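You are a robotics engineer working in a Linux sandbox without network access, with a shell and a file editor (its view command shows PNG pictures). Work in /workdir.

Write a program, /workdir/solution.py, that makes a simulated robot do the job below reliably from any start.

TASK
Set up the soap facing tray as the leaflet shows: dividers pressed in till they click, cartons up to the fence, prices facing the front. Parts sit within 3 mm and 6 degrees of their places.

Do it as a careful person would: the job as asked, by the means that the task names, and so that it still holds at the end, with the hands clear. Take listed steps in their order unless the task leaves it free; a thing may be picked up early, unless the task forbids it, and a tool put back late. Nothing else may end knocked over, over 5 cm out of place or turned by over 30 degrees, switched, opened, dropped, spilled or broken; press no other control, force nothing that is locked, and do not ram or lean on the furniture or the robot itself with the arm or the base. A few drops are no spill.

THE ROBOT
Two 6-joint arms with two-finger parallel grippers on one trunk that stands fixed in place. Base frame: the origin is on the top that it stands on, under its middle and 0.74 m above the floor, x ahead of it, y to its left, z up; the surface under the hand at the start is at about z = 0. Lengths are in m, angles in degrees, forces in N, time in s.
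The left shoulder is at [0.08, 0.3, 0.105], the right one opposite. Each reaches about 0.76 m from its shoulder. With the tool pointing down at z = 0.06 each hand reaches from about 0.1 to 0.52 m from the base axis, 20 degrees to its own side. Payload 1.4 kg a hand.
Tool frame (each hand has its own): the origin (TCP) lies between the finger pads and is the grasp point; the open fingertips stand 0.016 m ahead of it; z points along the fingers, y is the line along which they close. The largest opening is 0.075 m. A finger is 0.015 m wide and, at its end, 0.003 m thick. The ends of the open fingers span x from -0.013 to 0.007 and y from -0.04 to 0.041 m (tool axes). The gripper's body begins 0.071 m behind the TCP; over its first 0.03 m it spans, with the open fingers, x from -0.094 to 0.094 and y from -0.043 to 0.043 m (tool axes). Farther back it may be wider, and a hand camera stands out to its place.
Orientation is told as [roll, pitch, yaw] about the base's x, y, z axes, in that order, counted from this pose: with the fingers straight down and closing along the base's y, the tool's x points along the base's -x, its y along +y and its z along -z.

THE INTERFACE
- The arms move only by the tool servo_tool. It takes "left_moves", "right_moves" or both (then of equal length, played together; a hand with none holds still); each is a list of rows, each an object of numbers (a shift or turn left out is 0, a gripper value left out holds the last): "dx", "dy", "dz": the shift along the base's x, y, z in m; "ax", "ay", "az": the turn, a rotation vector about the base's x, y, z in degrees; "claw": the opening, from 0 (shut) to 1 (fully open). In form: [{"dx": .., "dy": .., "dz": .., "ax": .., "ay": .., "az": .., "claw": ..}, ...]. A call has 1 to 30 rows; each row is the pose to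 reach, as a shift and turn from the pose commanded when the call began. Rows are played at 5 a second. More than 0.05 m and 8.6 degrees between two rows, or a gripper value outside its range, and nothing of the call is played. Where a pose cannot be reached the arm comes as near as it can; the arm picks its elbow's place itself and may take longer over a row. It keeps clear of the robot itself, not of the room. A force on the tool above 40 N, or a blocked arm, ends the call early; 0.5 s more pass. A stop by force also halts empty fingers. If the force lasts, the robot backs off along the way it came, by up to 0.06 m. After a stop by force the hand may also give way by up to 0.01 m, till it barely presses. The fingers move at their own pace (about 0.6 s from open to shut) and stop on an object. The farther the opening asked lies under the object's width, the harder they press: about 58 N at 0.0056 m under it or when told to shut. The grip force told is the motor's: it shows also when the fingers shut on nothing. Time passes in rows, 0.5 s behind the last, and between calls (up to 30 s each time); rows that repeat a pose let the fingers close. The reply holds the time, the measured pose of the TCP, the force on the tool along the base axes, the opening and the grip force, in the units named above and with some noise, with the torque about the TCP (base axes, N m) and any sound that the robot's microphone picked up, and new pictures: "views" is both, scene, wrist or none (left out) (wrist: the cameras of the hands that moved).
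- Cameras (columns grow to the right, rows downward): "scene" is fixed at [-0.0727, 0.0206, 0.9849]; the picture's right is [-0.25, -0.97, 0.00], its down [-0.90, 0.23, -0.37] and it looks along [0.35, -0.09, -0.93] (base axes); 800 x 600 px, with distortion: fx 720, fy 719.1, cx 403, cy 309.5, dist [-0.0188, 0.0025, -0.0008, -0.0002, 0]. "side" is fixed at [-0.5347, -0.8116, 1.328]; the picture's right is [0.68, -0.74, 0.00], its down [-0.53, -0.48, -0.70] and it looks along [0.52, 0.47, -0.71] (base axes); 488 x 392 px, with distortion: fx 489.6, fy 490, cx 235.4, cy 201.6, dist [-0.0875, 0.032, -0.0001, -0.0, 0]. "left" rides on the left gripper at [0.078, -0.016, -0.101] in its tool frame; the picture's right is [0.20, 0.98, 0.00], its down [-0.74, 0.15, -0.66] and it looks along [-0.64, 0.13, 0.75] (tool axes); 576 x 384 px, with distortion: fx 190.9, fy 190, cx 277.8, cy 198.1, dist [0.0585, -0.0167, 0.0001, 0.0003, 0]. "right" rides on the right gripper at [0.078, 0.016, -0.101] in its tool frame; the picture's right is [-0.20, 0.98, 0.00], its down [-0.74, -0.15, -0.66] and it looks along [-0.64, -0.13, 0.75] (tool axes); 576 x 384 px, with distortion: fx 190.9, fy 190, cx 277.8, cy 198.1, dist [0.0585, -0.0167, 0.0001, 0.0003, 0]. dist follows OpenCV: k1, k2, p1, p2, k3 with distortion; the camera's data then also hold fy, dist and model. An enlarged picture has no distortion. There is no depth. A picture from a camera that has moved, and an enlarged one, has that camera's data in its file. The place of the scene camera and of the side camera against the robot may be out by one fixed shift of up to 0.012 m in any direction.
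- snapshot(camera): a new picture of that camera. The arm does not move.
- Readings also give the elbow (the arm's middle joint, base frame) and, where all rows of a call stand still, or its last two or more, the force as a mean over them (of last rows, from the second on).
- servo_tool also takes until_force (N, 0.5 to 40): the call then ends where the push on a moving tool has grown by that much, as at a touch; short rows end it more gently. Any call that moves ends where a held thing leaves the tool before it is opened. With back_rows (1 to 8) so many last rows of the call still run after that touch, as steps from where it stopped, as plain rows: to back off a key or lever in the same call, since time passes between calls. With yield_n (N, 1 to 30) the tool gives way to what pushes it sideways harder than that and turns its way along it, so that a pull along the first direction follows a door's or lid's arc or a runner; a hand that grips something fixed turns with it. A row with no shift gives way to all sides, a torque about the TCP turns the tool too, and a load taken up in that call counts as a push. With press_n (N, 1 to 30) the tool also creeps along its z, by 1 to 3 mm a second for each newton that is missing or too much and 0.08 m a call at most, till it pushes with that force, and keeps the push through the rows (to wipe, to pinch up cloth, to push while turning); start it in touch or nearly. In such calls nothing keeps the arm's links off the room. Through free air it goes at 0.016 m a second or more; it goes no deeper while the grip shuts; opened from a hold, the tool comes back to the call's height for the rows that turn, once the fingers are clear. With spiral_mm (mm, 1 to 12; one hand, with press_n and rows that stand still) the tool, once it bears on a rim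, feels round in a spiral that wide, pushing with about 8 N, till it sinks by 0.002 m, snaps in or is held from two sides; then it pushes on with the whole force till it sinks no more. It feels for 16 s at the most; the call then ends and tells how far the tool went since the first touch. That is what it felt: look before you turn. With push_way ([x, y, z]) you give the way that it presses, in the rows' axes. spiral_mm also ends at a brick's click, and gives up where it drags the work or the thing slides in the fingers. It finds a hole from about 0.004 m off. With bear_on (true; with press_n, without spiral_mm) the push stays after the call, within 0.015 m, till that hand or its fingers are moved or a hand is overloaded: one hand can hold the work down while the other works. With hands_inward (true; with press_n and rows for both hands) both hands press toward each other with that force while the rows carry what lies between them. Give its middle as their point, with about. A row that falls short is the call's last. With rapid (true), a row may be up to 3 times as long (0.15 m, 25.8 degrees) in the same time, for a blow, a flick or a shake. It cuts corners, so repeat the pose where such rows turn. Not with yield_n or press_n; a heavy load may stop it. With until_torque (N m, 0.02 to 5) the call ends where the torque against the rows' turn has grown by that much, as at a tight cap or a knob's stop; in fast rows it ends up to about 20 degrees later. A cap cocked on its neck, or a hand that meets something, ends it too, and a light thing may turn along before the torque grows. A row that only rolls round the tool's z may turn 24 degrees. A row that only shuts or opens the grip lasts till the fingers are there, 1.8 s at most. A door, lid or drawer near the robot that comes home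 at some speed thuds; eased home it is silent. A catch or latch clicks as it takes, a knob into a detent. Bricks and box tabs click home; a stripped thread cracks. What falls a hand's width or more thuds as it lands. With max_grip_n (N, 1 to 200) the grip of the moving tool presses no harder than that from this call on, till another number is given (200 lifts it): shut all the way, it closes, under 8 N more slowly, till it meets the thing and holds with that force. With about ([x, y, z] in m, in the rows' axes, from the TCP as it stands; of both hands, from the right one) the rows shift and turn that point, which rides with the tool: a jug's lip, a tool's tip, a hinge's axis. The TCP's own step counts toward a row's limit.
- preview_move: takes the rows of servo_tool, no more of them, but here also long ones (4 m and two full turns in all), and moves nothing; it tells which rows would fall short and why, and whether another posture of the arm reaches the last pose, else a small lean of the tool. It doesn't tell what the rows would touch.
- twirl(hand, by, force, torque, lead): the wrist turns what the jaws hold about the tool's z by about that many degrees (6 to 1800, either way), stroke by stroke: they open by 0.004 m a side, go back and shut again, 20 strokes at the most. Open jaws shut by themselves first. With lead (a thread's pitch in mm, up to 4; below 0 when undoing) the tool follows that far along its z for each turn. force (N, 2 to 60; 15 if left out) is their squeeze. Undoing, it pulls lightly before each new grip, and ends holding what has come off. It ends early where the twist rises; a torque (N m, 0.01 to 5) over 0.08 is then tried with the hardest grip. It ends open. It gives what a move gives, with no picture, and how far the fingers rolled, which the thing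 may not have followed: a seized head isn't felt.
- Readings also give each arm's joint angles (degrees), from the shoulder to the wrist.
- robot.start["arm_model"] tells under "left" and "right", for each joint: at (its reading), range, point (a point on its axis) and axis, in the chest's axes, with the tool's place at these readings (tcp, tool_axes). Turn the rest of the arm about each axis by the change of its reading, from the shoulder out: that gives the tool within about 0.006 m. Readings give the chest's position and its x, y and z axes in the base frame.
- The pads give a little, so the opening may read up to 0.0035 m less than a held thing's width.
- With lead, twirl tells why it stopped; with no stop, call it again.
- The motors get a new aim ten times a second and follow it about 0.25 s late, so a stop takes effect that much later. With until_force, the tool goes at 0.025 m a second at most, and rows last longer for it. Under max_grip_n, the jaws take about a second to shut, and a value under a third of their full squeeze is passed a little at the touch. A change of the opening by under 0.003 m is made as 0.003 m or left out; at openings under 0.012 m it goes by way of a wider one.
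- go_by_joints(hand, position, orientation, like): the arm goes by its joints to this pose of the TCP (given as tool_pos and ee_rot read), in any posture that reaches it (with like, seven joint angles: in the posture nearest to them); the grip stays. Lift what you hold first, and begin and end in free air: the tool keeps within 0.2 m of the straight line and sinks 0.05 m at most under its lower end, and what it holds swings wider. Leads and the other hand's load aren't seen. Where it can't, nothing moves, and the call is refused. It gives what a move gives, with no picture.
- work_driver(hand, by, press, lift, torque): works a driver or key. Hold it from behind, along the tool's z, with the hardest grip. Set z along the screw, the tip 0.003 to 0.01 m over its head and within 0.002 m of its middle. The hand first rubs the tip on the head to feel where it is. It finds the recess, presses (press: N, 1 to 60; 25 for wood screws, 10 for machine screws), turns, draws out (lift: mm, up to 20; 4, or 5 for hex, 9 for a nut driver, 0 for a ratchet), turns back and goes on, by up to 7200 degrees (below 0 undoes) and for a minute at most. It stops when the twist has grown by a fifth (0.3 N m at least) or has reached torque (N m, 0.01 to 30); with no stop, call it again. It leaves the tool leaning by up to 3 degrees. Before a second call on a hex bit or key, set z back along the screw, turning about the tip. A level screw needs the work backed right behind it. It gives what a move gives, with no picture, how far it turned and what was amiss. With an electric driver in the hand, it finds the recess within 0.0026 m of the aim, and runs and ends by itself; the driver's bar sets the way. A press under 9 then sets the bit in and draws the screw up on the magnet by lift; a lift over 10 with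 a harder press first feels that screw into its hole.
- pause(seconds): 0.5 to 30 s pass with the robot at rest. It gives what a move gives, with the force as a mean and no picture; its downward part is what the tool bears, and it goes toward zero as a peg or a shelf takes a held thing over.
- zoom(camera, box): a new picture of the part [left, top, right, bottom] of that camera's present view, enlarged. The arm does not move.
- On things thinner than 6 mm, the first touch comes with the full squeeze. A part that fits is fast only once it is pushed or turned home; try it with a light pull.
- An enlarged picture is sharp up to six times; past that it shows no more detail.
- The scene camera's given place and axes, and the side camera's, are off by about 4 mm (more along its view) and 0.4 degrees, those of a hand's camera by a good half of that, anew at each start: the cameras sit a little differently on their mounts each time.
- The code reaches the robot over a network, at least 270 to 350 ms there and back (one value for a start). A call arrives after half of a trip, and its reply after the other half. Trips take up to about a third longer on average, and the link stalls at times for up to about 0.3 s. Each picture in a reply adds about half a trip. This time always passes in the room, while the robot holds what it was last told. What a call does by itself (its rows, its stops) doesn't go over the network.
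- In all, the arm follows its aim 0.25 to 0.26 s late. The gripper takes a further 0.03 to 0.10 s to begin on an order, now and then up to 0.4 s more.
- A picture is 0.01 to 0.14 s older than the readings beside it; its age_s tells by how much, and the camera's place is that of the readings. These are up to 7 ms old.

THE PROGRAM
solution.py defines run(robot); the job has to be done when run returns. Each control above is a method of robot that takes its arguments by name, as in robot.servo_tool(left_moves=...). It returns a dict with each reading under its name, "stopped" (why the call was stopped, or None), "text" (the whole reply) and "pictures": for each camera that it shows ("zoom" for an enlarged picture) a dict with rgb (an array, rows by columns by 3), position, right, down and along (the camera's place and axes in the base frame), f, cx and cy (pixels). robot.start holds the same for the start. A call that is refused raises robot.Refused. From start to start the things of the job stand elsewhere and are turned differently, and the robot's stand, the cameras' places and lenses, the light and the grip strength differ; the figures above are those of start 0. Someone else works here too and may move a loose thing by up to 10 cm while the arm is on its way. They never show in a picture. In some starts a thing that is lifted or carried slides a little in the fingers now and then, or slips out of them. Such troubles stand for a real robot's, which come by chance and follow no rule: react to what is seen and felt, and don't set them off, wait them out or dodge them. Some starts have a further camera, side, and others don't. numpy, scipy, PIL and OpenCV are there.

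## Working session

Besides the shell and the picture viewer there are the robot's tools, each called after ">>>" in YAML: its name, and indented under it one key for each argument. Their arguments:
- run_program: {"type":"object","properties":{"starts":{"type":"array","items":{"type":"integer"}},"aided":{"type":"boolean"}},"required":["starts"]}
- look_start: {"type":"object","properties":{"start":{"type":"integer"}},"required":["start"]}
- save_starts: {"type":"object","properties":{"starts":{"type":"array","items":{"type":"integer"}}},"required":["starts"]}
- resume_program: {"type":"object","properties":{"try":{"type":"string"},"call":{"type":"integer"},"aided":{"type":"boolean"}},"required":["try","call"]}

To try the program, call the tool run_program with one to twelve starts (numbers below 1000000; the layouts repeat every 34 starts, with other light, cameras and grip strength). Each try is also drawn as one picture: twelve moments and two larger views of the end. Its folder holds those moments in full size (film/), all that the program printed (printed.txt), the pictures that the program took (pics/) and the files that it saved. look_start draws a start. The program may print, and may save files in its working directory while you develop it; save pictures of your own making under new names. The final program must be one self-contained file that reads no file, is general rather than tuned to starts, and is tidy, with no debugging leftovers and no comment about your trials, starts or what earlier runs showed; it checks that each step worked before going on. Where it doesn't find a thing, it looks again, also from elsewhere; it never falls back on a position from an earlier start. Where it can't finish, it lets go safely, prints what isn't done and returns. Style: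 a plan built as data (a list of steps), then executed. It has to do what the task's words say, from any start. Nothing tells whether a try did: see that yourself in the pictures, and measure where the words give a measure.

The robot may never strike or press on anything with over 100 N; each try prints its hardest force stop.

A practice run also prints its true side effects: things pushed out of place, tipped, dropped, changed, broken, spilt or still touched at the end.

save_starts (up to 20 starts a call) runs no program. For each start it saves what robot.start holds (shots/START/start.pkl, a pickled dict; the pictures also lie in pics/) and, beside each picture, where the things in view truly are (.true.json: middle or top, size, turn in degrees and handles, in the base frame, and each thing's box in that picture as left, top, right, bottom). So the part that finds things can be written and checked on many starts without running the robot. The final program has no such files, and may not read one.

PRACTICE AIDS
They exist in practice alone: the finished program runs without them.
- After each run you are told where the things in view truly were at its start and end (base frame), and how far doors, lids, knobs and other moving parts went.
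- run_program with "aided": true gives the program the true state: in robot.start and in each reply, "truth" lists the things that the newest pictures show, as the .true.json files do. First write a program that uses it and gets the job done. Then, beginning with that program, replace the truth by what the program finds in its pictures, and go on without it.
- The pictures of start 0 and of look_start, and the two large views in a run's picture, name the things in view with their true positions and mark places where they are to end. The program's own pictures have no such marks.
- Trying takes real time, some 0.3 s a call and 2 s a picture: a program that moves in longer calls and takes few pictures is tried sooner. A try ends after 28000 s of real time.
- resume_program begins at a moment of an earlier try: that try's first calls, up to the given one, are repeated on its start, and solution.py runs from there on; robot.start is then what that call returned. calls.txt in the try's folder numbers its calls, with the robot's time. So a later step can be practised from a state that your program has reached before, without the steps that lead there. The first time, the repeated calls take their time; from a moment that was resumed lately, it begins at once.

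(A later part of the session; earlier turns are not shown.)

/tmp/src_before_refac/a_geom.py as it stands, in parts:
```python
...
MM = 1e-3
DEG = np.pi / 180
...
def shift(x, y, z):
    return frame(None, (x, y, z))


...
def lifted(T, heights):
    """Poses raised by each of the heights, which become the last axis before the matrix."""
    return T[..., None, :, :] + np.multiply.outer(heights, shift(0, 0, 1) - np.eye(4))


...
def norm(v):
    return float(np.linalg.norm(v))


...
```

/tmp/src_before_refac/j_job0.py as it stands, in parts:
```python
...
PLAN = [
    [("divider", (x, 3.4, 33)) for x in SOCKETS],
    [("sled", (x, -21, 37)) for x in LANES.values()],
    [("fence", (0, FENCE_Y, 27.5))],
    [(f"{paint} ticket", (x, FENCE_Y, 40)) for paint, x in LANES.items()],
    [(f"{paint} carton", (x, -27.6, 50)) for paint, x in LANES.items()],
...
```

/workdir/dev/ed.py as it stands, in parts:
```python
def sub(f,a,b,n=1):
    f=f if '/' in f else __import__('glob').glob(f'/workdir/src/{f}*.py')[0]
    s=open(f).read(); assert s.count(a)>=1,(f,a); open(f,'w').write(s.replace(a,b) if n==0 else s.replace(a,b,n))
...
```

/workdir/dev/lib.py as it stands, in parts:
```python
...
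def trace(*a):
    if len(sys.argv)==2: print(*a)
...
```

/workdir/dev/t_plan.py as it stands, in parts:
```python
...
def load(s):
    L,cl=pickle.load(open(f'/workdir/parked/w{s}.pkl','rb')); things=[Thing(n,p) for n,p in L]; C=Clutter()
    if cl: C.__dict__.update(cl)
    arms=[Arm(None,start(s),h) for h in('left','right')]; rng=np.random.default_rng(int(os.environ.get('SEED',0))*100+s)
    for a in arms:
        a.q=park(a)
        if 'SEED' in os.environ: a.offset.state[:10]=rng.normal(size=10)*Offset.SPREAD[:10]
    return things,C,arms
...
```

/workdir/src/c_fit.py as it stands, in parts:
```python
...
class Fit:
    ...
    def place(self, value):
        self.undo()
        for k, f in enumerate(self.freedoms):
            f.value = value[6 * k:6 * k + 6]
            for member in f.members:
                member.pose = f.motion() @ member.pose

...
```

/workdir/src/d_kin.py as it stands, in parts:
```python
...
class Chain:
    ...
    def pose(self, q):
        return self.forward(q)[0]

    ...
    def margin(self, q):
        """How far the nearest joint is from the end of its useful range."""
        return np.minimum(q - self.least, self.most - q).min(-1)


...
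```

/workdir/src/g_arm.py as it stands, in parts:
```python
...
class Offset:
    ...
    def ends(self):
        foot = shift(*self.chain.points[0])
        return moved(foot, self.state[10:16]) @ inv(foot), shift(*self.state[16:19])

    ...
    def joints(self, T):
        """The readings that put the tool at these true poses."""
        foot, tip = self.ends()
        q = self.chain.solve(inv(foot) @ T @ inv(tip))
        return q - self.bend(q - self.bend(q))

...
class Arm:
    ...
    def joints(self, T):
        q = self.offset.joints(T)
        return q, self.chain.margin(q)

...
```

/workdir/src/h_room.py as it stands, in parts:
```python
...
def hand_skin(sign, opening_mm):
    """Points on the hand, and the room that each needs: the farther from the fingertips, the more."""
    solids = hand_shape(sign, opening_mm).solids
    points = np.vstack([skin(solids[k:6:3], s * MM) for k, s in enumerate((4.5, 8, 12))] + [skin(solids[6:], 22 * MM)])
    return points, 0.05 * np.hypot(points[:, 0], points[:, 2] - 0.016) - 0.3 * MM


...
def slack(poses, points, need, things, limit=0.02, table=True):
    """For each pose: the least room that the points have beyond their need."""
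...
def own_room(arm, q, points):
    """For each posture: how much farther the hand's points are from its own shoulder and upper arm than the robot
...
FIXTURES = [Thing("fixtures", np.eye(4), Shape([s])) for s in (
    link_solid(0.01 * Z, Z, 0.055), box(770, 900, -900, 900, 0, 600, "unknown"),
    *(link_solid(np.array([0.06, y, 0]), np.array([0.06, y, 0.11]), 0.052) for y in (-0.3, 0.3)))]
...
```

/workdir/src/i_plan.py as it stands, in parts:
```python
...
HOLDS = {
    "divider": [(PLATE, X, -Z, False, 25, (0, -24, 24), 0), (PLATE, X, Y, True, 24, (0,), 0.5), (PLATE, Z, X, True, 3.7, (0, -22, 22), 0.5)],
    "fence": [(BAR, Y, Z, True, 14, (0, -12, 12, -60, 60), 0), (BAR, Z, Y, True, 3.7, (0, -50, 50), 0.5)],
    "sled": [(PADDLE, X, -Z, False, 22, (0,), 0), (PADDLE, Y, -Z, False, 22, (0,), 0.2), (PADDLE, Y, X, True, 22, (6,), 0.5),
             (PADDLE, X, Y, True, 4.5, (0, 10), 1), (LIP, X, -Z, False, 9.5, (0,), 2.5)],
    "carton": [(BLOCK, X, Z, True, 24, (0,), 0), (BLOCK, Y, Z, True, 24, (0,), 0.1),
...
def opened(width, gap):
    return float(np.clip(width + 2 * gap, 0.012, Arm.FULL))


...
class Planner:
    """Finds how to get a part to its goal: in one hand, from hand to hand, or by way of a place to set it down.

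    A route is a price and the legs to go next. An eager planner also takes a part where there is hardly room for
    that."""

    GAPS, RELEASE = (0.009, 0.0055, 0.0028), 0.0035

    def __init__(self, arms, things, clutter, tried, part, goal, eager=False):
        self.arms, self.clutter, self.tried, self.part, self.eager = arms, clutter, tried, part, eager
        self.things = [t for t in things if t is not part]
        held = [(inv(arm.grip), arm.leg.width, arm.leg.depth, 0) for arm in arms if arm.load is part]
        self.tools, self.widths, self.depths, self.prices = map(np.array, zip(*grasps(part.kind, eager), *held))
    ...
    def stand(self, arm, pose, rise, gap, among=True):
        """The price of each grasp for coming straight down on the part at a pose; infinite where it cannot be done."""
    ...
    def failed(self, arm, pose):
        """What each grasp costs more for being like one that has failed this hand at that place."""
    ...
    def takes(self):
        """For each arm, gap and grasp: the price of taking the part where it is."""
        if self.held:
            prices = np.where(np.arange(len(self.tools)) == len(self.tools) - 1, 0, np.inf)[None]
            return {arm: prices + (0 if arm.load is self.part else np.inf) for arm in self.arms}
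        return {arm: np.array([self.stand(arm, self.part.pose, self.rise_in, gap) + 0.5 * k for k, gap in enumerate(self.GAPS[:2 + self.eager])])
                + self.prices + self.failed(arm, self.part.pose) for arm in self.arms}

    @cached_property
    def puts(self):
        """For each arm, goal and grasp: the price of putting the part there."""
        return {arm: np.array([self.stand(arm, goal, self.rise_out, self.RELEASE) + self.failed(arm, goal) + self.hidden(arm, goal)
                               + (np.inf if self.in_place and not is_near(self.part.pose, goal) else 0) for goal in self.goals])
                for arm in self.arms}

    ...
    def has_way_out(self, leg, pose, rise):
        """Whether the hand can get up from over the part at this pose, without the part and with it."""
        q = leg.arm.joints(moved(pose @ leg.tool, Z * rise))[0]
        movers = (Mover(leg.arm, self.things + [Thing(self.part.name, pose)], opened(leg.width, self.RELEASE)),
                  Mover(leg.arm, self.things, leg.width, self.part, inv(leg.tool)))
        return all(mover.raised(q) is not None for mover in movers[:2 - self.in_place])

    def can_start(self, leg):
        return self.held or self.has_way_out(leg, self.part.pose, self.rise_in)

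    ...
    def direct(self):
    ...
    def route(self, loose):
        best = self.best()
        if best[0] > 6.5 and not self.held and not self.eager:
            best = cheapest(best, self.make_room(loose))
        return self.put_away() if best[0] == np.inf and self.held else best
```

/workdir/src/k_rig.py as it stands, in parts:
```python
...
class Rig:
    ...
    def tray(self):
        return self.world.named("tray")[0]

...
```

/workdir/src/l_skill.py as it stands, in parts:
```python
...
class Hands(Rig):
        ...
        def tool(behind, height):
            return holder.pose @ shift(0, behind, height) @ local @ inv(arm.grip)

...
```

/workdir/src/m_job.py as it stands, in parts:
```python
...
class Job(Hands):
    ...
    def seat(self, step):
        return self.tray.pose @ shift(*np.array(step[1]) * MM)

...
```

```bash
cd /workdir && export OMP_NUM_THREADS=1 && cd dev && time python t_plan.py 18 | tail -8; for s in 1 2 3; do SEED=$s python t_plan.py 18 18 | head -1; done; cat t_why.py
```

```text
yellow ticket left w 0.048 gap 0.009 rise 0.03 None tool z [0.   0.98 0.17] at [  0. -13.   4.] to [0.33 0.01 0.13] [ 0.32 -0.78 -0.54]
yellow ticket right w 0.010400000000000001 gap None rise None 0.041999999999999996 tool z [-0.34  0.   -0.94] at [ 4.  0. 18.] to [ 0.32 -0.08  0.04] [-0.    0.34 -0.94]
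pink carton left w 0.03 gap 0.009 rise 0.03 0.05999999999999999 tool z [ 0.34  0.   -0.94] at [-2.  0. 29.] to [0.34 0.06 0.05] [ 0.   -0.34 -0.94]
green carton right w 0.05 gap 0.009 rise 0.03 0.05999999999999999 tool z [ 0.    0.34 -0.94] at [ 0. -2. 29.] to [ 0.34 -0.01  0.05] [ 0.34  0.   -0.94]
yellow carton right w 0.05 gap 0.009 rise 0.03 0.05999999999999999 tool z [ 0.   -0.5  -0.87] at [ 0.  3. 29.] to [ 0.34 -0.08  0.05] [ 0.5  -0.   -0.87]
pink carton right w 0.05 gap 0.009 rise 0.03 0.08999999999999998 tool z [ 0.    0.5  -0.87] at [ 0. -3. 29.] to [0.37 0.06 0.05] [ 0.5   0.   -0.87]
green carton right w 0.05 gap 0.009 rise 0.03 0.08999999999999998 tool z [ 0.    0.5  -0.87] at [ 0. -3. 29.] to [ 0.37 -0.01  0.05] [ 0.5   0.   -0.87]
18 10s  d:L d:L d:L d:L s:L s:L s:L f:L t:RL t:LR t:LR3.2 c:L c:R c:R c:R c:R c:FAIL
18 11s  d:L d:L d:L d:L s:L s:L s:L f:L t:RL t:LR t:LR4.1 c:L c:R c:R c:R>L c:R c:R3.4>R
18 12s  d:L d:L d:L d:L s:L s:L s:L f:L t:RL t:LR t:LR3.1 c:L c:R c:R c:R c:R c:FAIL
18 11s  d:L d:L d:L d:L s:L s:L s:L f:L t:RL t:LR t:LR4.2 c:L c:R c:R c:R c:R c:R3.4>R
from t_plan import *
def topview(things,C=None,mark=(),k=900):
    im=np.full((int(.68*k),int(1.1*k),3),235,np.uint8); f=lambda P:np.c_[(.55-P[:,1])*k,(.68-P[:,0])*k].astype(np.int32)
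    if C is not None:
        for i,j in zip(*np.nonzero(C.height)): cv2.circle(im,tuple(f((np.array([[i,j]])*C.CELL+C.corner))[0]),3,(150,150,255),-1)
    col=dict(pink=(200,150,255),green=(100,200,100),yellow=(0,220,240),blue=(220,90,30),red=(0,0,220),wood=(90,150,200),white=(255,255,255),black=(60,60,60),plate=(170,160,150),unknown=(200,200,200),label=(255,255,255))
    for t,s in sorted(((t,s) for t in things+FIXTURES[:1]+FIXTURES[2:] for s in t.shape.solids),key=lambda a:apply(a[0].pose,a[1].corners)[:,2].max()):
        if s.paint=='unknown' and t.kind=='carton': continue
        h=cv2.convexHull(f(apply(t.pose,s.corners))); cv2.fillConvexPoly(im,h,col[s.paint]); cv2.polylines(im,[h],True,(0,0,0))
    for t in mark: cv2.circle(im,tuple(f(t.place[None])[0]),30,(255,0,255),2)
    return im
if __name__=='__main__':
  ims=[]
  for arg in sys.argv[1:]:
    s,upto=map(int,arg.split(':'))
    things,C,arms=load(s); tray=[t for t in things if t.name=='tray'][0]; done=[]
    for n,(name,at) in enumerate(PLAN[:upto+1]):
        goal=tray.pose@shift(*np.array(at)*MM); free=[t for t in things if t.name==name and t not in done]
        P=min((Planner(arms,things,C,p,goal,[]) for p in free),key=lambda P:P.direct()[0]); part=P.part
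        if n<upto: part.pose=goal; done.append(part)
    print(s,name,np.round(part.place,3),'yaw',round(heading(part.pose[:,0])/DEG),'rise',P.rise_in,P.rise_out,[(a.side,np.isfinite(P.takes[a].min(0)).sum(),round(P.takes[a].min(),1),np.isfinite(P.puts[a].min(0)).sum(),round(P.puts[a].min(),1)) for a in arms], len(P.free_poses()))
    ims.append(topview(things,C,[part],480))
  mont(ims,'/workdir/v/a.png',3,1)
real	0m11.227s
user	0m10.510s
sys	0m0.243s
Traceback (most recent call last):
  File "/workdir/dev/t_plan.py", line 31, in <module>
    print(s,f'{time.time()-t0:.0f}s',msg,flush=True)
    ~~~~~^^^^^^^^^^^^^^^^^^^^^^^^^^^^^^^^^^^^^^^^^^^
BrokenPipeError: [Errno 32] Broken pipe
Exception ignored on flushing sys.stdout:
BrokenPipeError: [Errno 32] Broken pipe
Traceback (most recent call last):
  File "/workdir/dev/t_plan.py", line 31, in <module>
    print(s,f'{time.time()-t0:.0f}s',msg,flush=True)
    ~~~~~^^^^^^^^^^^^^^^^^^^^^^^^^^^^^^^^^^^^^^^^^^^
BrokenPipeError: [Errno 32] Broken pipe
Exception ignored on flushing sys.stdout:
BrokenPipeError: [Errno 32] Broken pipe
Traceback (most recent call last):
  File "/workdir/dev/t_plan.py", line 31, in <module>
    print(s,f'{time.time()-t0:.0f}s',msg,flush=True)
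    ~~~~~^^^^^^^^^^^^^^^^^^^^^^^^^^^^^^^^^^^^^^^^^^^
BrokenPipeError: [Errno 32] Broken pipe
Exception ignored on flushing sys.stdout:
BrokenPipeError: [Errno 32] Broken pipe
```

```bash
cd /workdir && cat src/d_kin.py src/g_arm.py
```

```text
# ---------------------------------------------------------------- arm geometry

TOOL_DOWN = np.diag([-1.0, 1.0, -1.0])


def signed_angle(a, b, axis):
    return np.arctan2(cross(a, b) @ axis, b @ a - (a @ axis) * (b @ axis))


def turns(axis, angles):
    """Rotation matrices about one axis."""
    K, angles = cross(np.eye(3), axis), np.asarray(angles)[..., None, None]
    return np.eye(3) + np.sin(angles) * K + (1 - np.cos(angles)) * (K @ K)


class Chain:
    """An arm's joints: a turntable, three parallel pitch joints, and a wrist of two crossing joints."""

    def __init__(self, start, side):
        model = start["arm_model"][side]
        chest = frame(np.array(start["chest axes"], float).T, start["chest position"])
        self.used = [k for k, (lo, hi) in enumerate(model["range"]) if hi > lo]
        self.at = np.array(model["at"])[self.used] * DEG
        self.lo, self.hi = np.array(model["range"])[self.used].T * DEG
        self.points = apply(chest, np.array(model["point"])[self.used])
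        self.axes = unit(np.array(model["axis"])[self.used] @ chest[:3, :3].T)
        u, _, vt = np.linalg.svd(np.array(model["tool_axes"], float).T)
        self.tool = chest @ frame(u @ vt, model["tcp"])
        self.ahead = unit(cross(self.axes[1], Z))
        wrist = self.points[5] + self.axes[5] * ((self.points[4] - self.points[5]) @ self.axes[5])
        self.wrist = apply(inv(self.tool), wrist)
        self.flat = [complex((p - self.points[0]) @ self.ahead, p[2]) for p in (*self.points[1:4], wrist)]
        straight = self.at[2] + np.angle((self.flat[2] - self.flat[1]) / (self.flat[1] - self.flat[0]))
        self.least, self.most = self.lo.copy(), self.hi.copy()
        self.least[2], self.least[4], self.most[4] = straight + 10 * DEG, 15 * DEG, 165 * DEG

    def forward(self, q):
        """The tool's pose, and a point and the axis of each joint; for one posture or many."""
        q = np.asarray(q)
        R, p, points, axes = np.broadcast_to(np.eye(3), q.shape[:-1] + (3, 3)), np.zeros(q.shape[:-1] + (3,)), [], []
        for k, (point, axis) in enumerate(zip(self.points, self.axes)):
            points.append(R @ point + p)
            axes.append(R @ axis)
            R = R @ turns(axis, q[..., k] - self.at[k])
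            p = points[-1] - R @ point
        T = np.zeros(q.shape[:-1] + (4, 4))
        T[..., :3, :3], T[..., :3, 3], T[..., 3, 3] = R, p, 1
        return T @ self.tool, np.stack(points, -2), np.stack(axes, -2)

    def pose(self, q):
        return self.forward(q)[0]

    def jacobian(self, q):
        T, points, axes = self.forward(q)
        return np.c_[cross(axes, T[:3, 3] - points), axes].T

    def solve(self, T):
        """The joint angles for tool poses, with the elbow up. Out of reach, the arm is straight."""
        wrist = T[..., :3, :3] @ self.wrist + T[..., :3, 3] - self.points[0] * (1, 1, 0)
        swing = wrap(np.arctan2(wrist[..., 1], wrist[..., 0]) - heading(self.ahead))
        R = turns(Z, -swing) @ T[..., :3, :3]
        side, z0 = self.axes[1], self.tool[:3, 2]
        pitch = signed_angle(z0, R[..., 2], side)
        shoulder, elbow, knuckle, centre = self.flat
        target = np.hypot(wrist[..., 0], wrist[..., 1]) + 1j * wrist[..., 2]
        reach = target + (knuckle - centre) * np.exp(-1j * pitch) - shoulder
        a, b, d = abs(elbow - shoulder), abs(knuckle - elbow), np.abs(reach)
        upper = a * reach / d * np.exp(1j * np.arccos(np.clip((a * a + d * d - b * b) / (2 * a * d), -1, 1)))
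        first, second = -np.angle(upper / (elbow - shoulder)), -np.angle((reach - upper) / (knuckle - elbow))
        R = turns(side, -pitch) @ R
        lean = signed_angle(z0, R[..., 2], self.axes[4])
        roll = signed_angle(self.tool[:3, 0], (turns(self.axes[4], -lean) @ R)[..., 0], self.axes[5])
        q = self.at + np.stack([swing * self.axes[0, 2], first, second - first, pitch - second, lean, roll], -1)
        middle = (self.lo + self.hi) / 2
        return middle + wrap(q - middle)

    def margin(self, q):
        """How far the nearest joint is from the end of its useful range."""
        return np.minimum(q - self.least, self.most - q).min(-1)


def link_solid(a, b, radius):
    """An eight-sided bar from a to b."""
    along = unit(b - a)
    side = unit(cross(along, Z + 0.01 * X))
    ring = [radius * (np.cos(t) * side + np.sin(t) * cross(along, side)) for t in np.arange(8) * np.pi / 4]
    return Solid([(p + r) / MM for p in (a - 0.7 * radius * along, b + 0.7 * radius * along) for r in ring], "unknown", False)


def arm_shape(chain, q):
    """The arm's links, from its foot to its wrist, in the base frame."""
    _, points, _ = chain.forward(q)
    bends = [points[0] * (1, 1, 0), *points[1:4]]
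    return Shape([link_solid(a, b, r) for a, b, r in zip(bends, bends[1:], (0.06, 0.055, 0.055))])

# ---------------------------------------------------------------- the arms

class Trouble(Exception):
    """A step did not go as planned; the things have to be looked at again."""


class Offset:
    """A Kalman filter for how the tool truly lies against its reading.

    Its states: the joints' offsets, their sag, a shift and turn of the foot, a shift in the tool,
    and a further offset of each joint that holds only near the last posture."""

    SPREAD = np.r_[[1.3 * DEG] * 6, [0.6 * DEG] * 4, [6 * MM] * 3, [0.3 * DEG] * 3, [1.2 * MM] * 3, [0.22 * DEG] * 6]

    def __init__(self, chain, q):
        self.chain, self.last = chain, q
        self.state, self.cover = np.zeros(len(self.SPREAD)), np.diag(self.SPREAD ** 2)

    def weight(self, q):
        """How much of its greatest load each of the four middle joints bears."""
        T, points, axes = self.chain.forward(q)
        lever = cross(T[..., None, :3, 3] - 0.1 * T[..., None, :3, 2] - points[..., 1:5, :], -Z)
        return (lever * axes[..., 1:5, :]).sum(-1) / (0.4, 0.3, 0.1, 0.1)

    def nearness(self, q):
        return np.exp(-((q - self.last) ** 2).sum(-1, keepdims=True))

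    def bend(self, q):
        bend = self.state[:6] + self.nearness(q) * self.state[-6:]
        bend[..., 1:5] += self.weight(q) * self.state[6:10]
        return bend

    def ends(self):
        foot = shift(*self.chain.points[0])
        return moved(foot, self.state[10:16]) @ inv(foot), shift(*self.state[16:19])

    def pose(self, q):
        """The true poses of the tool at these readings."""
        foot, tip = self.ends()
        return foot @ self.chain.pose(q + self.bend(q)) @ tip

    def joints(self, T):
        """The readings that put the tool at these true poses."""
        foot, tip = self.ends()
        q = self.chain.solve(inv(foot) @ T @ inv(tip))
        return q - self.bend(q - self.bend(q))

    def basis(self, q):
        T, J = self.pose(q), self.chain.jacobian(q + self.bend(q))
        foot = np.r_[cross(np.eye(3), T[:3, 3] - self.chain.points[0]).T, np.eye(3)]
        return np.c_[J, J[:, 1:5] * self.weight(q), np.eye(6, 3), foot, np.r_[T[:3, :3], np.zeros((3, 3))], J]

    def expect(self, q):
        """Moves the filter to this posture; gives the covariance of the tool's pose there."""
        fade = np.r_[np.ones(len(self.SPREAD) - 6), np.repeat(self.nearness(q), 6)]
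        fresh = (1 - fade ** 2) * self.SPREAD ** 2
        fresh[-6:] += (0.08 * DEG) ** 2
        self.state, self.cover, self.last = self.state * fade, self.cover * np.outer(fade, fade) + np.diag(fresh), q
        return self.basis(q) @ self.cover @ self.basis(q).T

    def learn(self, T, cover):
        """Takes in the tool's pose as a picture showed it, with the covariance that was left."""
        H = self.basis(self.last)
        before = H @ self.cover @ H.T
        gain = self.cover @ H.T @ np.linalg.inv(before)
        for _ in range(2):
            self.state = self.state + gain @ gap(self.pose(self.last), T)
        self.cover = self.cover - gain @ (before - cover) @ gain.T


class Arm:
    """Moves one arm. Its joints stick, so each is commanded ahead of its goal by a lead that is learnt on the way."""

    STIFFNESS = np.array([80, 80, 80, 10, 10, 10.0])
    SCATTER = np.array([0.1, 0.15, 0.22, 0.12, 0.1, 0.1]) * DEG
    CHOICES = np.array([[k >> j & 1 for j in range(6)] for k in range(64)], bool)
    FULL = 0.075

    def __init__(self, call, start, side):
        self.call, self.side, self.sign = call, side, 1 if side == "left" else -1
        self.chain = Chain(start, side)
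        self.read(start)
        self.camera = Camera(call, side, start["pictures"][side], self.locate)
        self.mount = self.given_mount = inv(self.chain.pose(self.q)) @ self.camera.whole.given
        self.offset = Offset(self.chain, self.q)
        self.aim, self.in_step, self.parked = self.q, False, False
        self.ahead = np.array([0.3, 0.65, 1.0, 0.35, 0.35, 0.45]) * DEG
        self.behind = np.array([-0.3, -1.3, -0.6, -0.75, -0.35, -0.45]) * DEG
        self.load, self.leg, self.shut, self.unsure, self.failures, self.blanks = None, None, False, False, 0, 0
        self.grip = self.first_grip = np.eye(4)

    def read(self, reply):
        if f"{self.side}_tool_pos" in reply:
            turned = Rotation.from_euler("xyz", reply[f"{self.side}_ee_rot"], degrees=True).as_matrix()
            self.q = self.chain.solve(frame(turned @ TOOL_DOWN, reply[f"{self.side}_tool_pos"]))
            self.opening, self.squeeze = reply[f"{self.side}_gripper_width"], reply[f"{self.side}_grip_force"]
            self.force, self.torque = (np.array(reply[f"{self.side}_{name}"]) for name in ("contact_force", "torque"))

    def locate(self, view):
        """The hand camera's true pose. A picture brings a fresh reading of the arm with it."""
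        if view:
            self.q = self.chain.solve(view.given @ inv(self.given_mount))
        return self.pose @ self.mount

    @property
    def pose(self):
        return self.offset.pose(self.q)

    @property
    def has_lost(self):
        """Whether the load has left the fingers: they are slack then, or shut on nothing."""
        return bool(self.load) and (self.squeeze < 4 or self.opening < 0.35 * self.leg.width)

    def joints(self, T):
        q = self.offset.joints(T)
        return q, self.chain.margin(q)

    def body(self, q=None, opening=None):
        """The hand and the arm's links as things."""
        q = self.q if q is None else q
        hand = hand_shape(self.sign, round((self.opening if opening is None else opening) / MM))
        return [Thing("hand", self.offset.pose(q), hand), Thing("arm", np.eye(4), arm_shape(self.chain, q))]

    def jump(self, q):
        """Goes to a posture by the robot's own way, after which the commanded pose is known exactly."""
        T = self.chain.pose(q)
        angles = Rotation.from_matrix(T[:3, :3] @ TOOL_DOWN).as_euler("xyz", degrees=True)
        like = np.zeros(7)
        like[self.chain.used] = q / DEG
        self.call("go_by_joints", hand=self.side, position=T[:3, 3].tolist(), orientation=angles.tolist(), like=like.tolist())
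        self.aim, self.in_step, self.parked = q, True, False

    def play(self, aims, opening=None, **options):
        """Commands these postures, with further rows wherever one would be too long."""
        path = [self.aim]
        for q in np.clip(aims, self.chain.lo + 0.003, self.chain.hi - 0.003):
            d = gap(self.chain.pose(path[-1]), self.chain.pose(q))
            path += list(np.linspace(path[-1], q, 2 + int(max(norm(d[:3]) / 0.045, norm(d[3:]) / (7.6 * DEG))))[1:])
        for first in range(1, len(path), 30):
            origin, rows = self.chain.pose(self.aim), []
            for T in self.chain.pose(np.array(path[first:first + 30])):
                d = gap(origin, T)
                rows.append(dict(zip(("dx", "dy", "dz", "ax", "ay", "az"), np.r_[d[:3], d[3:] / DEG].tolist())))
                if opening is not None:
                    rows[-1]["claw"] = float(np.clip(opening / self.FULL, 0, 1))
            self.shut = self.shut if opening is None else opening == 0
            reply = self.call("servo_tool", **{f"{self.side}_moves": rows}, **options)
            self.aim, self.parked = path[first:first + 30][-1], False
            if reply["stopped"] or "out of reach" in reply["text"]:
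                self.aim, self.in_step = self.q, False
                raise Trouble(f"the {self.side} arm was stopped: {reply['stopped'] or 'the pose is out of its reach'}")

    def spaced(self, path, step):
        """Postures along a path, at most `step` apart at the tool and closer at both ends."""
        path = np.vstack([self.q, path])
        poses = self.chain.pose(path)
        steps = [gap(a, b) for a, b in zip(poses, poses[1:])]
        along = np.r_[0, np.cumsum([max(norm(d[:3]), 0.25 * norm(d[3:]), 1e-7) for d in steps])]
        count = int(along[-1] / step) + 1
        rising = np.arange(count + 2) + 1
        pace = np.minimum(np.minimum(rising, rising[::-1]), 2) if count > 1 else np.ones(1)
        marks = along[-1] * np.cumsum(pace) / pace.sum()
        return np.array([np.interp(marks, along, joint) for joint in path.T]).T

    def lead(self, way):
        """The lead of each joint for going up or down; one that is to stay is held in the middle of its play."""
        return np.where(way > 0, self.ahead, np.where(way < 0, self.behind, (self.ahead + self.behind) / 2))

    def follow(self, path, step=0.03, free=True, opening=None):
        """Runs along a path of postures. In free air it also learns the leads."""
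        began, stands, way, aims = self.q, self.q, np.zeros(6), []
        for q in self.spaced(path, step):
            due = np.abs(q - stands) > 0.04 * DEG
            way, stands = np.where(due, np.sign(q - stands), way), np.where(due, q, stands)
            aims.append(stands + self.lead(way))
        self.play(aims + aims[-1:], opening)
        if free and np.abs(stands - self.q).max() > 2.5 * DEG:
            self.in_step = False
        elif free:
            self.learn_leads(way, stands - self.q, norm(self.q - began))

    def learn_leads(self, way, short, distance):
        """A joint that ended short of its goal needs more lead that way; after a long move, the other lead shifts
        too."""
        surprise, shared = 0.6 * np.clip(short, -DEG, DEG) * np.abs(way), 0.6 * min(1.0, distance / 0.3)
        self.ahead = self.ahead + surprise * np.where(way > 0, 1, shared)
        self.behind = np.minimum(self.behind + surprise * np.where(way > 0, shared, 1), self.ahead - 0.1 * DEG)

    def line(self, T, step=0.008, free=True, opening=None):
        """Takes the tool straight to a true pose."""
        here = self.pose
        d = gap(here, T)
        count = int(max(norm(d[:3]) / 0.01, norm(d[3:]) / (3 * DEG))) + 1
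        path, margin = self.joints(np.array([moved(here, d * (k + 1) / count) for k in range(count)]))
        if margin.min() < -1.5 * DEG:
            raise Trouble(f"the {self.side} arm cannot keep a straight line there")
        self.follow(path, step, free, opening)

    def misses(self, T, keys, weights, drop=False):
        """How far points on the tool are from their places at pose T, and how each joint moves them.

        With `drop`, it is what will be left of that once the shoulder alone has done its best."""
        here, J = self.pose, self.chain.jacobian(self.q)
        miss = ((apply(T, keys) - apply(here, keys)) * weights).ravel()
        speeds = J[:3].T + cross(J[3:].T, (keys @ here[:3, :3].T)[:, None])
        A = (speeds.swapaxes(1, 2) * weights[..., None]).reshape(-1, 6)
        rest = np.eye(len(miss)) - drop * np.outer(unit(A[:, 1]), unit(A[:, 1]))
        return rest @ miss, rest @ A

    def trim(self, T, keys, weights, enough, most=6, drop=False, free=True):
        """Short steps, each by as few joints as will do, until the points are near enough.

        Before a drop, only the joints that move finely are used. In touch, a joint that stays behind is sent
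        farther."""
        lag = np.zeros(6)
        for count in range(most + 1):
            miss, A = self.misses(T, keys, weights, drop)
            plans = []
            for used in self.CHOICES[~self.CHOICES[:, 1:3].any(1)] if drop else self.CHOICES:
                B = A * used
                step = np.linalg.solve(B.T @ B + 3e-5 * np.eye(6), B.T @ miss)
                plans.append((norm(miss - B @ step) ** 2 + norm(B * self.SCATTER * (0.5 if drop else 1)) ** 2, len(plans), step))
            _, choice, step = min(plans)
            trace('   trim', drop, round(np.abs(miss).max() * 1000, 2), np.round(step / DEG, 2), np.round(self.q / DEG, 2))  #DBG
            if not choice or np.abs(miss).max() < enough or count == most:
                return
            goal, lag = self.q + step, lag * (lag * step > 0)
            self.follow([goal + lag], 0.004, free)
            lag = np.clip(lag + 0.6 * (goal - self.q), -DEG, DEG) * (step != 0) * (not free)

    def dropped(self, q, height):
        """The posture with the tool lower by the shoulder alone, which is the way that strays least from what is
        foreseen."""
        return q - np.eye(6)[1] * height / self.chain.jacobian(q)[2, 1]

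    def drop(self, height):
        self.follow([self.dropped(self.q, height)], 0.003, free=height < 0)

    def over(self, T, height):
        """The pose from which a drop by that height ends at pose T."""
        return self.offset.pose(self.dropped(self.joints(T)[0], -height))

    def push(self, force, torque=(0, 0, 0), rest=None):
        """Pushes straight down, with a torque about the tool's point, by commanding the joints on from where they
        rest."""
        strain = self.chain.jacobian(self.q).T @ np.r_[-Z * force, torque] / self.STIFFNESS
        goal = (self.aim if rest is None else rest) + strain
        self.play([*np.linspace(self.aim, goal, 4)[1:], goal])

    def relax(self):
        """Takes the push off every joint."""
        for _ in range(3):
            goal = self.q + self.lead(np.zeros(6))
            far = np.abs(goal - self.aim).max() > 1.5 * DEG
            self.play(np.linspace(self.aim, goal, 2 + 2 * far)[1:])
            if not far:
                break

    def set_fingers(self, opening, **options):
        self.play([self.aim] * 2, opening, **options)
```

```bash
cd /workdir/dev && export OMP_NUM_THREADS=1 && cat > t_foot.py <<'E'
from t_plan import *
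s=int(sys.argv[1]); things,C,arms=load(s); tray=[t for t in things if t.name=='tray'][0]; seat=lambda at:tray.pose@shift(*np.array(at)*MM)
target=np.array([.168,-.253])
part=min((t for t in things if t.kind=='carton'),key=lambda t:norm(t.place[:2]-target)); done=[part]
steps=[st for stage in PLAN for st in stage]
for name,at in steps[:-1]:
    t=[t for t in things if t.name==name and t not in done][0]; t.pose=seat(at); done.append(t)
goal=seat(steps[-1][1])
print(part.name,part.place, [a.chain.points[0] for a in arms], arms[1].chain.least/DEG, arms[1].chain.most/DEG, arms[1].chain.lo/DEG, arms[1].chain.hi/DEG)
for eager in (False,True):
    P=Planner(arms,things,C,[],part,goal,eager)
    print('eager',eager,[(a.side,np.isfinite(P.takes[a].min(0)).sum(),round(P.takes[a].min(),1),np.isfinite(P.puts[a].min(0)).sum()) for a in arms])
    for arm in arms:
        tools=part.pose@P.tools
        some=np.flatnonzero((tools[:,2,2]<-np.cos(56*DEG))&(np.abs(tools[:,2,1])<(.75 if eager else .42)))
        path=lifted(tools[some],np.linspace(0,P.rise_in,4)); ends,margin=arm.joints(path[:,::3])
        rows=[]
        for k,n in enumerate(some):
            points,need=hand_skin(arm.sign,round(opened(P.widths[n],.009)/MM))
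            room=slack(path[k],points,need,P.things+FIXTURES,.006).min()
            own=own_room(arm,ends[k],points[points[:,2]<-.04]).min()
            rows.append((margin[k].min(),n,room,own,ends[k,0]))
        for m,n,room,own,q in sorted(rows,key=lambda r:-r[0])[:14 if not eager else 6]:
            leg=P.leg(arm,n); 
            print(' ',arm.side,n,'w',round(P.widths[n]*1000),'z',np.round(tools[n,:3,2],2),'margin',round(m/DEG,1),'room',round(room*1e3,1),'own',round(own*1e3,1),'q',np.round(q/DEG),'take',np.round(P.takes[arm][:,n].min(),1),'wayout',P.has_way_out(leg,part.pose,P.rise_in) if m>0 else None)
    print(P.route([part])[0])
E
python t_foot.py 18 x
```

```text
yellow carton [ 0.17 -0.25  0.04] [array([0.06, 0.3 , 0.06]), array([ 0.06, -0.3 ,  0.06])] [-148.    -88.     23.76  -88.     15.   -118.  ] [173. 118. 175.  88. 165. 118.] [-148.  -88.    2.  -88.    2. -118.] [173. 118. 175.  88. 178. 118.]
eager False [('left', np.int64(7), np.float64(0.7), np.int64(6)), ('right', np.int64(18), np.float64(1.0), np.int64(12))]
  left 238 w 30 z [ 0.39 -0.66 -0.64] margin 56.2 room 4.9 own 220.8 q [ 84.  34.  92.   7. 109.  17.] take 1.1 wayout False
  left 260 w 30 z [ 0.39 -0.66 -0.64] margin 56.2 room -1.5 own 223.4 q [ 84.  36.  93.   4. 109.  17.] take inf wayout False
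  left 282 w 30 z [ 0.39 -0.66 -0.64] margin 56.2 room 4.9 own 218.2 q [ 84.  33.  89.  11. 109.  17.] take 1.2 wayout False
  left 66 w 30 z [ 0.39 -0.66 -0.64] margin 56.1 room 6.0 own 216.4 q [ 83.  35.  84.  13. 108.  16.] take 1.0 wayout False
  left 262 w 30 z [ 0.33 -0.55 -0.77] margin 50.7 room 4.0 own 209.7 q [ 83.  41.  79.  23. 105.  18.] take 1.0 wayout False
  left 240 w 30 z [ 0.33 -0.55 -0.77] margin 47.6 room 4.0 own 206.9 q [ 83.  40.  76.  26. 105.  18.] take 0.8 wayout False
  left 284 w 30 z [ 0.33 -0.55 -0.77] margin 44.1 room 6.0 own 204.0 q [ 83.  39.  73.  30. 105.  18.] take 0.9 wayout False
  left 68 w 30 z [ 0.33 -0.55 -0.77] margin 37.3 room 5.7 own 201.6 q [ 82.  42.  67.  33. 105.  18.] take 0.7 wayout False
  left 70 w 30 z [ 0.26 -0.43 -0.87] margin 1.2 room 6.0 own 165.6 q [ 81.  54.  41.  56. 101.  19.] take inf wayout False
  left 195 w 50 z [-0.66 -0.39 -0.64] margin -0.6 room -24.1 own 176.7 q [62. 74. 32. 71. 40. 95.] take inf wayout None
  left 216 w 50 z [-0.66 -0.39 -0.64] margin -10.0 room 6.0 own 164.6 q [ 68.  72.  14.  84.  41. -76.] take inf wayout None
  left 217 w 50 z [-0.66 -0.39 -0.64] margin -10.0 room 4.9 own 167.2 q [62. 76. 19. 81. 40. 95.] take inf wayout None
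  left 22 w 50 z [-0.66 -0.39 -0.64] margin -10.0 room 6.0 own 164.9 q [ 69.  71.  14.  84.  41. -75.] take inf wayout None
  left 23 w 50 z [-0.66 -0.39 -0.64] margin -10.0 room 6.0 own 167.6 q [63. 77. 17. 82. 40. 96.] take inf wayout None
  right 39 w 50 z [ 0.43  0.26 -0.87] margin 22.5 room -42.2 own -40.3 q [ 18. -61. 151.  61.  84. -11.] take inf wayout False
  right 37 w 50 z [ 0.29  0.18 -0.94] margin 20.3 room -38.0 own -27.9 q [ 22. -48. 146.  62.  87.  -8.] take inf wayout True
  right 35 w 50 z [ 0.15  0.09 -0.98] margin 17.5 room -18.3 own -29.0 q [ 24. -36. 142.  64.  89.  -7.] take inf wayout True
  right 263 w 30 z [ 0.33 -0.55 -0.77] margin 17.4 room -7.3 own 0.8 q [ 81.   7. 144.  62. 114. -32.] take inf wayout False
  right 261 w 30 z [ 0.39 -0.66 -0.64] margin 15.4 room -24.9 own 4.2 q [ 84.  18. 141.  65. 117. -26.] take inf wayout False
  right 308 w 30 z [-0.33  0.55 -0.77] margin 15.3 room -7.3 own 16.1 q [-25.  12. 138.  65.  69.  28.] take inf wayout False
  right 33 w 50 z [ 0.  0. -1.] margin 14.2 room -1.1 own -15.9 q [ 25. -24. 137.  67.  90.  -6.] take inf wayout True
  right 41 w 50 z [ 0.55  0.33 -0.77] margin 14.0 room -45.2 own -38.6 q [ 10. -74. 154.  61.  77. -16.] take inf wayout False
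  right 241 w 30 z [ 0.33 -0.55 -0.77] margin 12.3 room 6.0 own 0.8 q [ 81.   3. 142.  67. 114. -32.] take 2.1 wayout False
  right 310 w 30 z [-0.39  0.66 -0.64] margin 12.3 room -24.9 own 21.9 q [-27.  23. 134.  68.  66.  22.] take inf wayout False
  right 133 w 50 z [ 0.55  0.33 -0.77] margin 12.1 room -45.8 own -34.5 q [  8. -76. 155.  63.  75. -18.] take inf wayout False
  right 286 w 30 z [-0.33  0.55 -0.77] margin 10.6 room 6.0 own 16.1 q [-25.   9. 136.  69.  69.  28.] take 1.0 wayout False
  right 239 w 30 z [ 0.39 -0.66 -0.64] margin 10.5 room -6.9 own 4.2 q [ 84.  15. 140.  69. 117. -26.] take inf wayout False
  right 76 w 30 z [ 0.  0. -1.] margin 10.4 room 6.0 own -4.6 q [  4. -32. 141.  71.  90.  63.] take 2.6 wayout True
inf
eager True [('left', np.int64(40), np.float64(0.7), np.int64(44)), ('right', np.int64(134), np.float64(1.0), np.int64(78))]
  left 572 w 30 z [ 0.39 -0.66 -0.64] margin 56.4 room 6.0 own 214.8 q [ 84.  32.  85.  15. 109.  16.] take 2.0 wayout False
  left 1206 w 30 z [ 0.39 -0.66 -0.64] margin 56.2 room 4.9 own 220.8 q [ 84.  34.  92.   7. 109.  17.] take 1.1 wayout False
  left 1228 w 30 z [ 0.39 -0.66 -0.64] margin 56.2 room -1.5 own 223.4 q [ 84.  36.  93.   4. 109.  17.] take 4.2 wayout False
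  left 1250 w 30 z [ 0.39 -0.66 -0.64] margin 56.2 room 4.9 own 218.2 q [ 84.  33.  89.  11. 109.  17.] take 1.2 wayout False
  left 1272 w 30 z [ 0.39 -0.66 -0.64] margin 56.2 room -11.5 own 224.8 q [ 84.  37.  94.   2. 109.  17.] take inf wayout False
  left 1294 w 30 z [ 0.39 -0.66 -0.64] margin 56.2 room 2.5 own 222.8 q [ 84.  35.  93.   5. 109.  17.] take 2.4 wayout False
  right 237 w 50 z [ 0.43  0.26 -0.87] margin 24.3 room -48.5 own -41.9 q [ 19. -59. 150.  59.  84. -10.] take inf wayout False
  right 171 w 50 z [ 0.43  0.26 -0.87] margin 22.5 room -42.2 own -40.3 q [ 18. -61. 151.  61.  84. -11.] take inf wayout False
  right 215 w 50 z [ 0.43  0.26 -0.87] margin 22.5 room -42.2 own -40.3 q [ 18. -61. 151.  61.  84. -11.] take inf wayout False
  right 235 w 50 z [ 0.29  0.18 -0.94] margin 21.7 room -38.0 own -30.2 q [ 23. -46. 146.  60.  87.  -8.] take inf wayout True
  right 303 w 50 z [ 0.43  0.26 -0.87] margin 20.8 room -44.8 own -29.7 q [ 19. -59. 147.  62.  84. -11.] take inf wayout False
  right 193 w 50 z [ 0.43  0.26 -0.87] margin 20.6 room -44.1 own -36.1 q [ 17. -63. 151.  63.  83. -12.] take inf wayout False
inf
```

```bash
cd /workdir && export OMP_NUM_THREADS=1 && cat dev/ed.py && python - <<'E'
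import sys; sys.path.insert(0,'dev')
from ed import *
sub('src/i_plan.py','''        return {arm: np.array([self.stand(arm, self.part.pose, self.rise_in, gap) + 0.5 * k for k, gap in enumerate(self.GAPS[:2 + self.eager])])
                + self.prices + self.failed(arm, self.part.pose) for arm in self.arms}
''','''        takes = {arm: np.array([self.stand(arm, self.part.pose, self.rise_in, gap) + 0.5 * k for k, gap in enumerate(self.GAPS[:2 + self.eager])])
                 + self.prices + self.failed(arm, self.part.pose) for arm in self.arms}
        for arm, prices in takes.items() if self.eager else ():
            for number in np.flatnonzero(prices.min(0) < np.inf):
                prices[:, number] += 0 if self.can_start(self.leg(arm, number)) else np.inf
        return takes
''')
sub('src/i_plan.py','''An eager planner also takes a part where there is hardly room for
    that."""''','''An eager planner also takes a part where there is hardly room for
    that, and tries every grasp for a way out from there."""''')
E
cat > dev/t_plan2.py <<'E'
from t_plan import *
if __name__=='__main__':
  for s in map(int,sys.argv[1:]):
    things,C,arms=load(s); tray=[t for t in things if t.name=='tray'][0]; done=[]; msg=''; t0=time.time(); seat=lambda at:tray.pose@shift(*np.array(at)*MM)
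    for stage in PLAN:
      for name,at in sorted(stage,key=lambda st:-np.mean([norm(t.place-seat(st[1])[:3,3]) for t in things if t.name==st[0]]) if len({x[0] for x in stage})==1 else 0):
        goal=seat(at); msg+=' '+name.split()[-1][0]+':'
        for k in range(5):
            free=[t for t in things if t.name==name and t not in done]; loose=[t for t in things if t.kind in HOLDS and t not in done]
            for P in sorted((Planner(arms,things,C,[],p,goal,e) for p in free for e in (False,True)),key=lambda P:(P.eager,P.eager or P.direct[0],norm(P.part.place-goal[:3,3]))):
                price,legs=P.route(loose)
                if legs: break
            if not legs: msg+='FAIL'; part=P.part; break
            part=legs[0].part
            msg+='EAGER'*P.eager+('('+part.kind+')')*(part is not P.part)+''.join(l.arm.side[0].upper() for l in legs)+f'{price:.1f}'*int(price>3)
            for l in legs: trace(name,l.arm.side,'w',l.width,'gap',l.gap,'rise',l.rise_in,l.rise_out,'tool z',np.round(l.tool[:3,2],2),'at',np.round(l.tool[:3,3]*1000),'to',np.round(l.to[:3,3],3),np.round((l.to@l.tool)[:3,2],2))
            part.pose=legs[-1].to
            if legs[-1].is_last: break
            msg+='>'+(legs[-1].holder.name+'>' if legs[-1].holder else '')
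        part.pose=goal; done.append(part)
    print(s,f'{time.time()-t0:.0f}s',msg,flush=True)
E
cd dev; python t_plan2.py 18 | tail -4; SEED=2 python t_plan2.py 18 | tail -3
```

```text
def sub(f,a,b,n=1):
    f=f if '/' in f else __import__('glob').glob(f'/workdir/src/{f}*.py')[0]
    s=open(f).read(); assert s.count(a)>=1,(f,a); open(f,'w').write(s.replace(a,b) if n==0 else s.replace(a,b,n))
def between(f,a,b,new):
    """replace from the start of a up to (not including) b"""
    f=f if '/' in f else __import__('glob').glob(f'/workdir/src/{f}*.py')[0]
    s=open(f).read(); i=s.index(a); j=len(s) if b is None else s.index(b,i+1); open(f,'w').write(s[:i]+new+s[j:])
green carton right w 0.05 gap 0.009 rise 0.03 0.08999999999999998 tool z [ 0.    0.5  -0.87] at [ 0. -3. 29.] to [ 0.37 -0.01  0.05] [ 0.5   0.   -0.87]
yellow carton right w 0.05 gap 0.009 rise 0.03 0.03 tool z [ 0.   -0.34 -0.94] at [ 0.  2. 29.] to [ 0.28 -0.2   0.04] [ 0.    0.34 -0.94]
yellow carton right w 0.05 gap 0.009 rise 0.03 0.08999999999999998 tool z [ 0.   -0.34 -0.94] at [ 0.  2. 29.] to [ 0.37 -0.08  0.05] [ 0.34 -0.   -0.94]
18 18s  d:L d:L d:L d:L s:L s:L s:L f:L t:RL t:LR t:LR3.2 c:L c:R c:R c:R c:R c:EAGERR3.7>R
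yellow carton right w 0.05 gap 0.009 rise 0.03 0.03 tool z [ 0.   -0.34 -0.94] at [ 0.  2. 29.] to [ 0.28 -0.2   0.04] [ 0.    0.34 -0.94]
yellow carton right w 0.05 gap 0.009 rise 0.03 0.08999999999999998 tool z [ 0.   -0.34 -0.94] at [ 0.  2. 29.] to [ 0.37 -0.08  0.05] [ 0.34 -0.   -0.94]
18 20s  d:L d:L d:L d:L s:L s:L s:L f:L t:RL t:LR t:LR3.1 c:L c:R c:R c:R c:R c:EAGERR4.0>R
```

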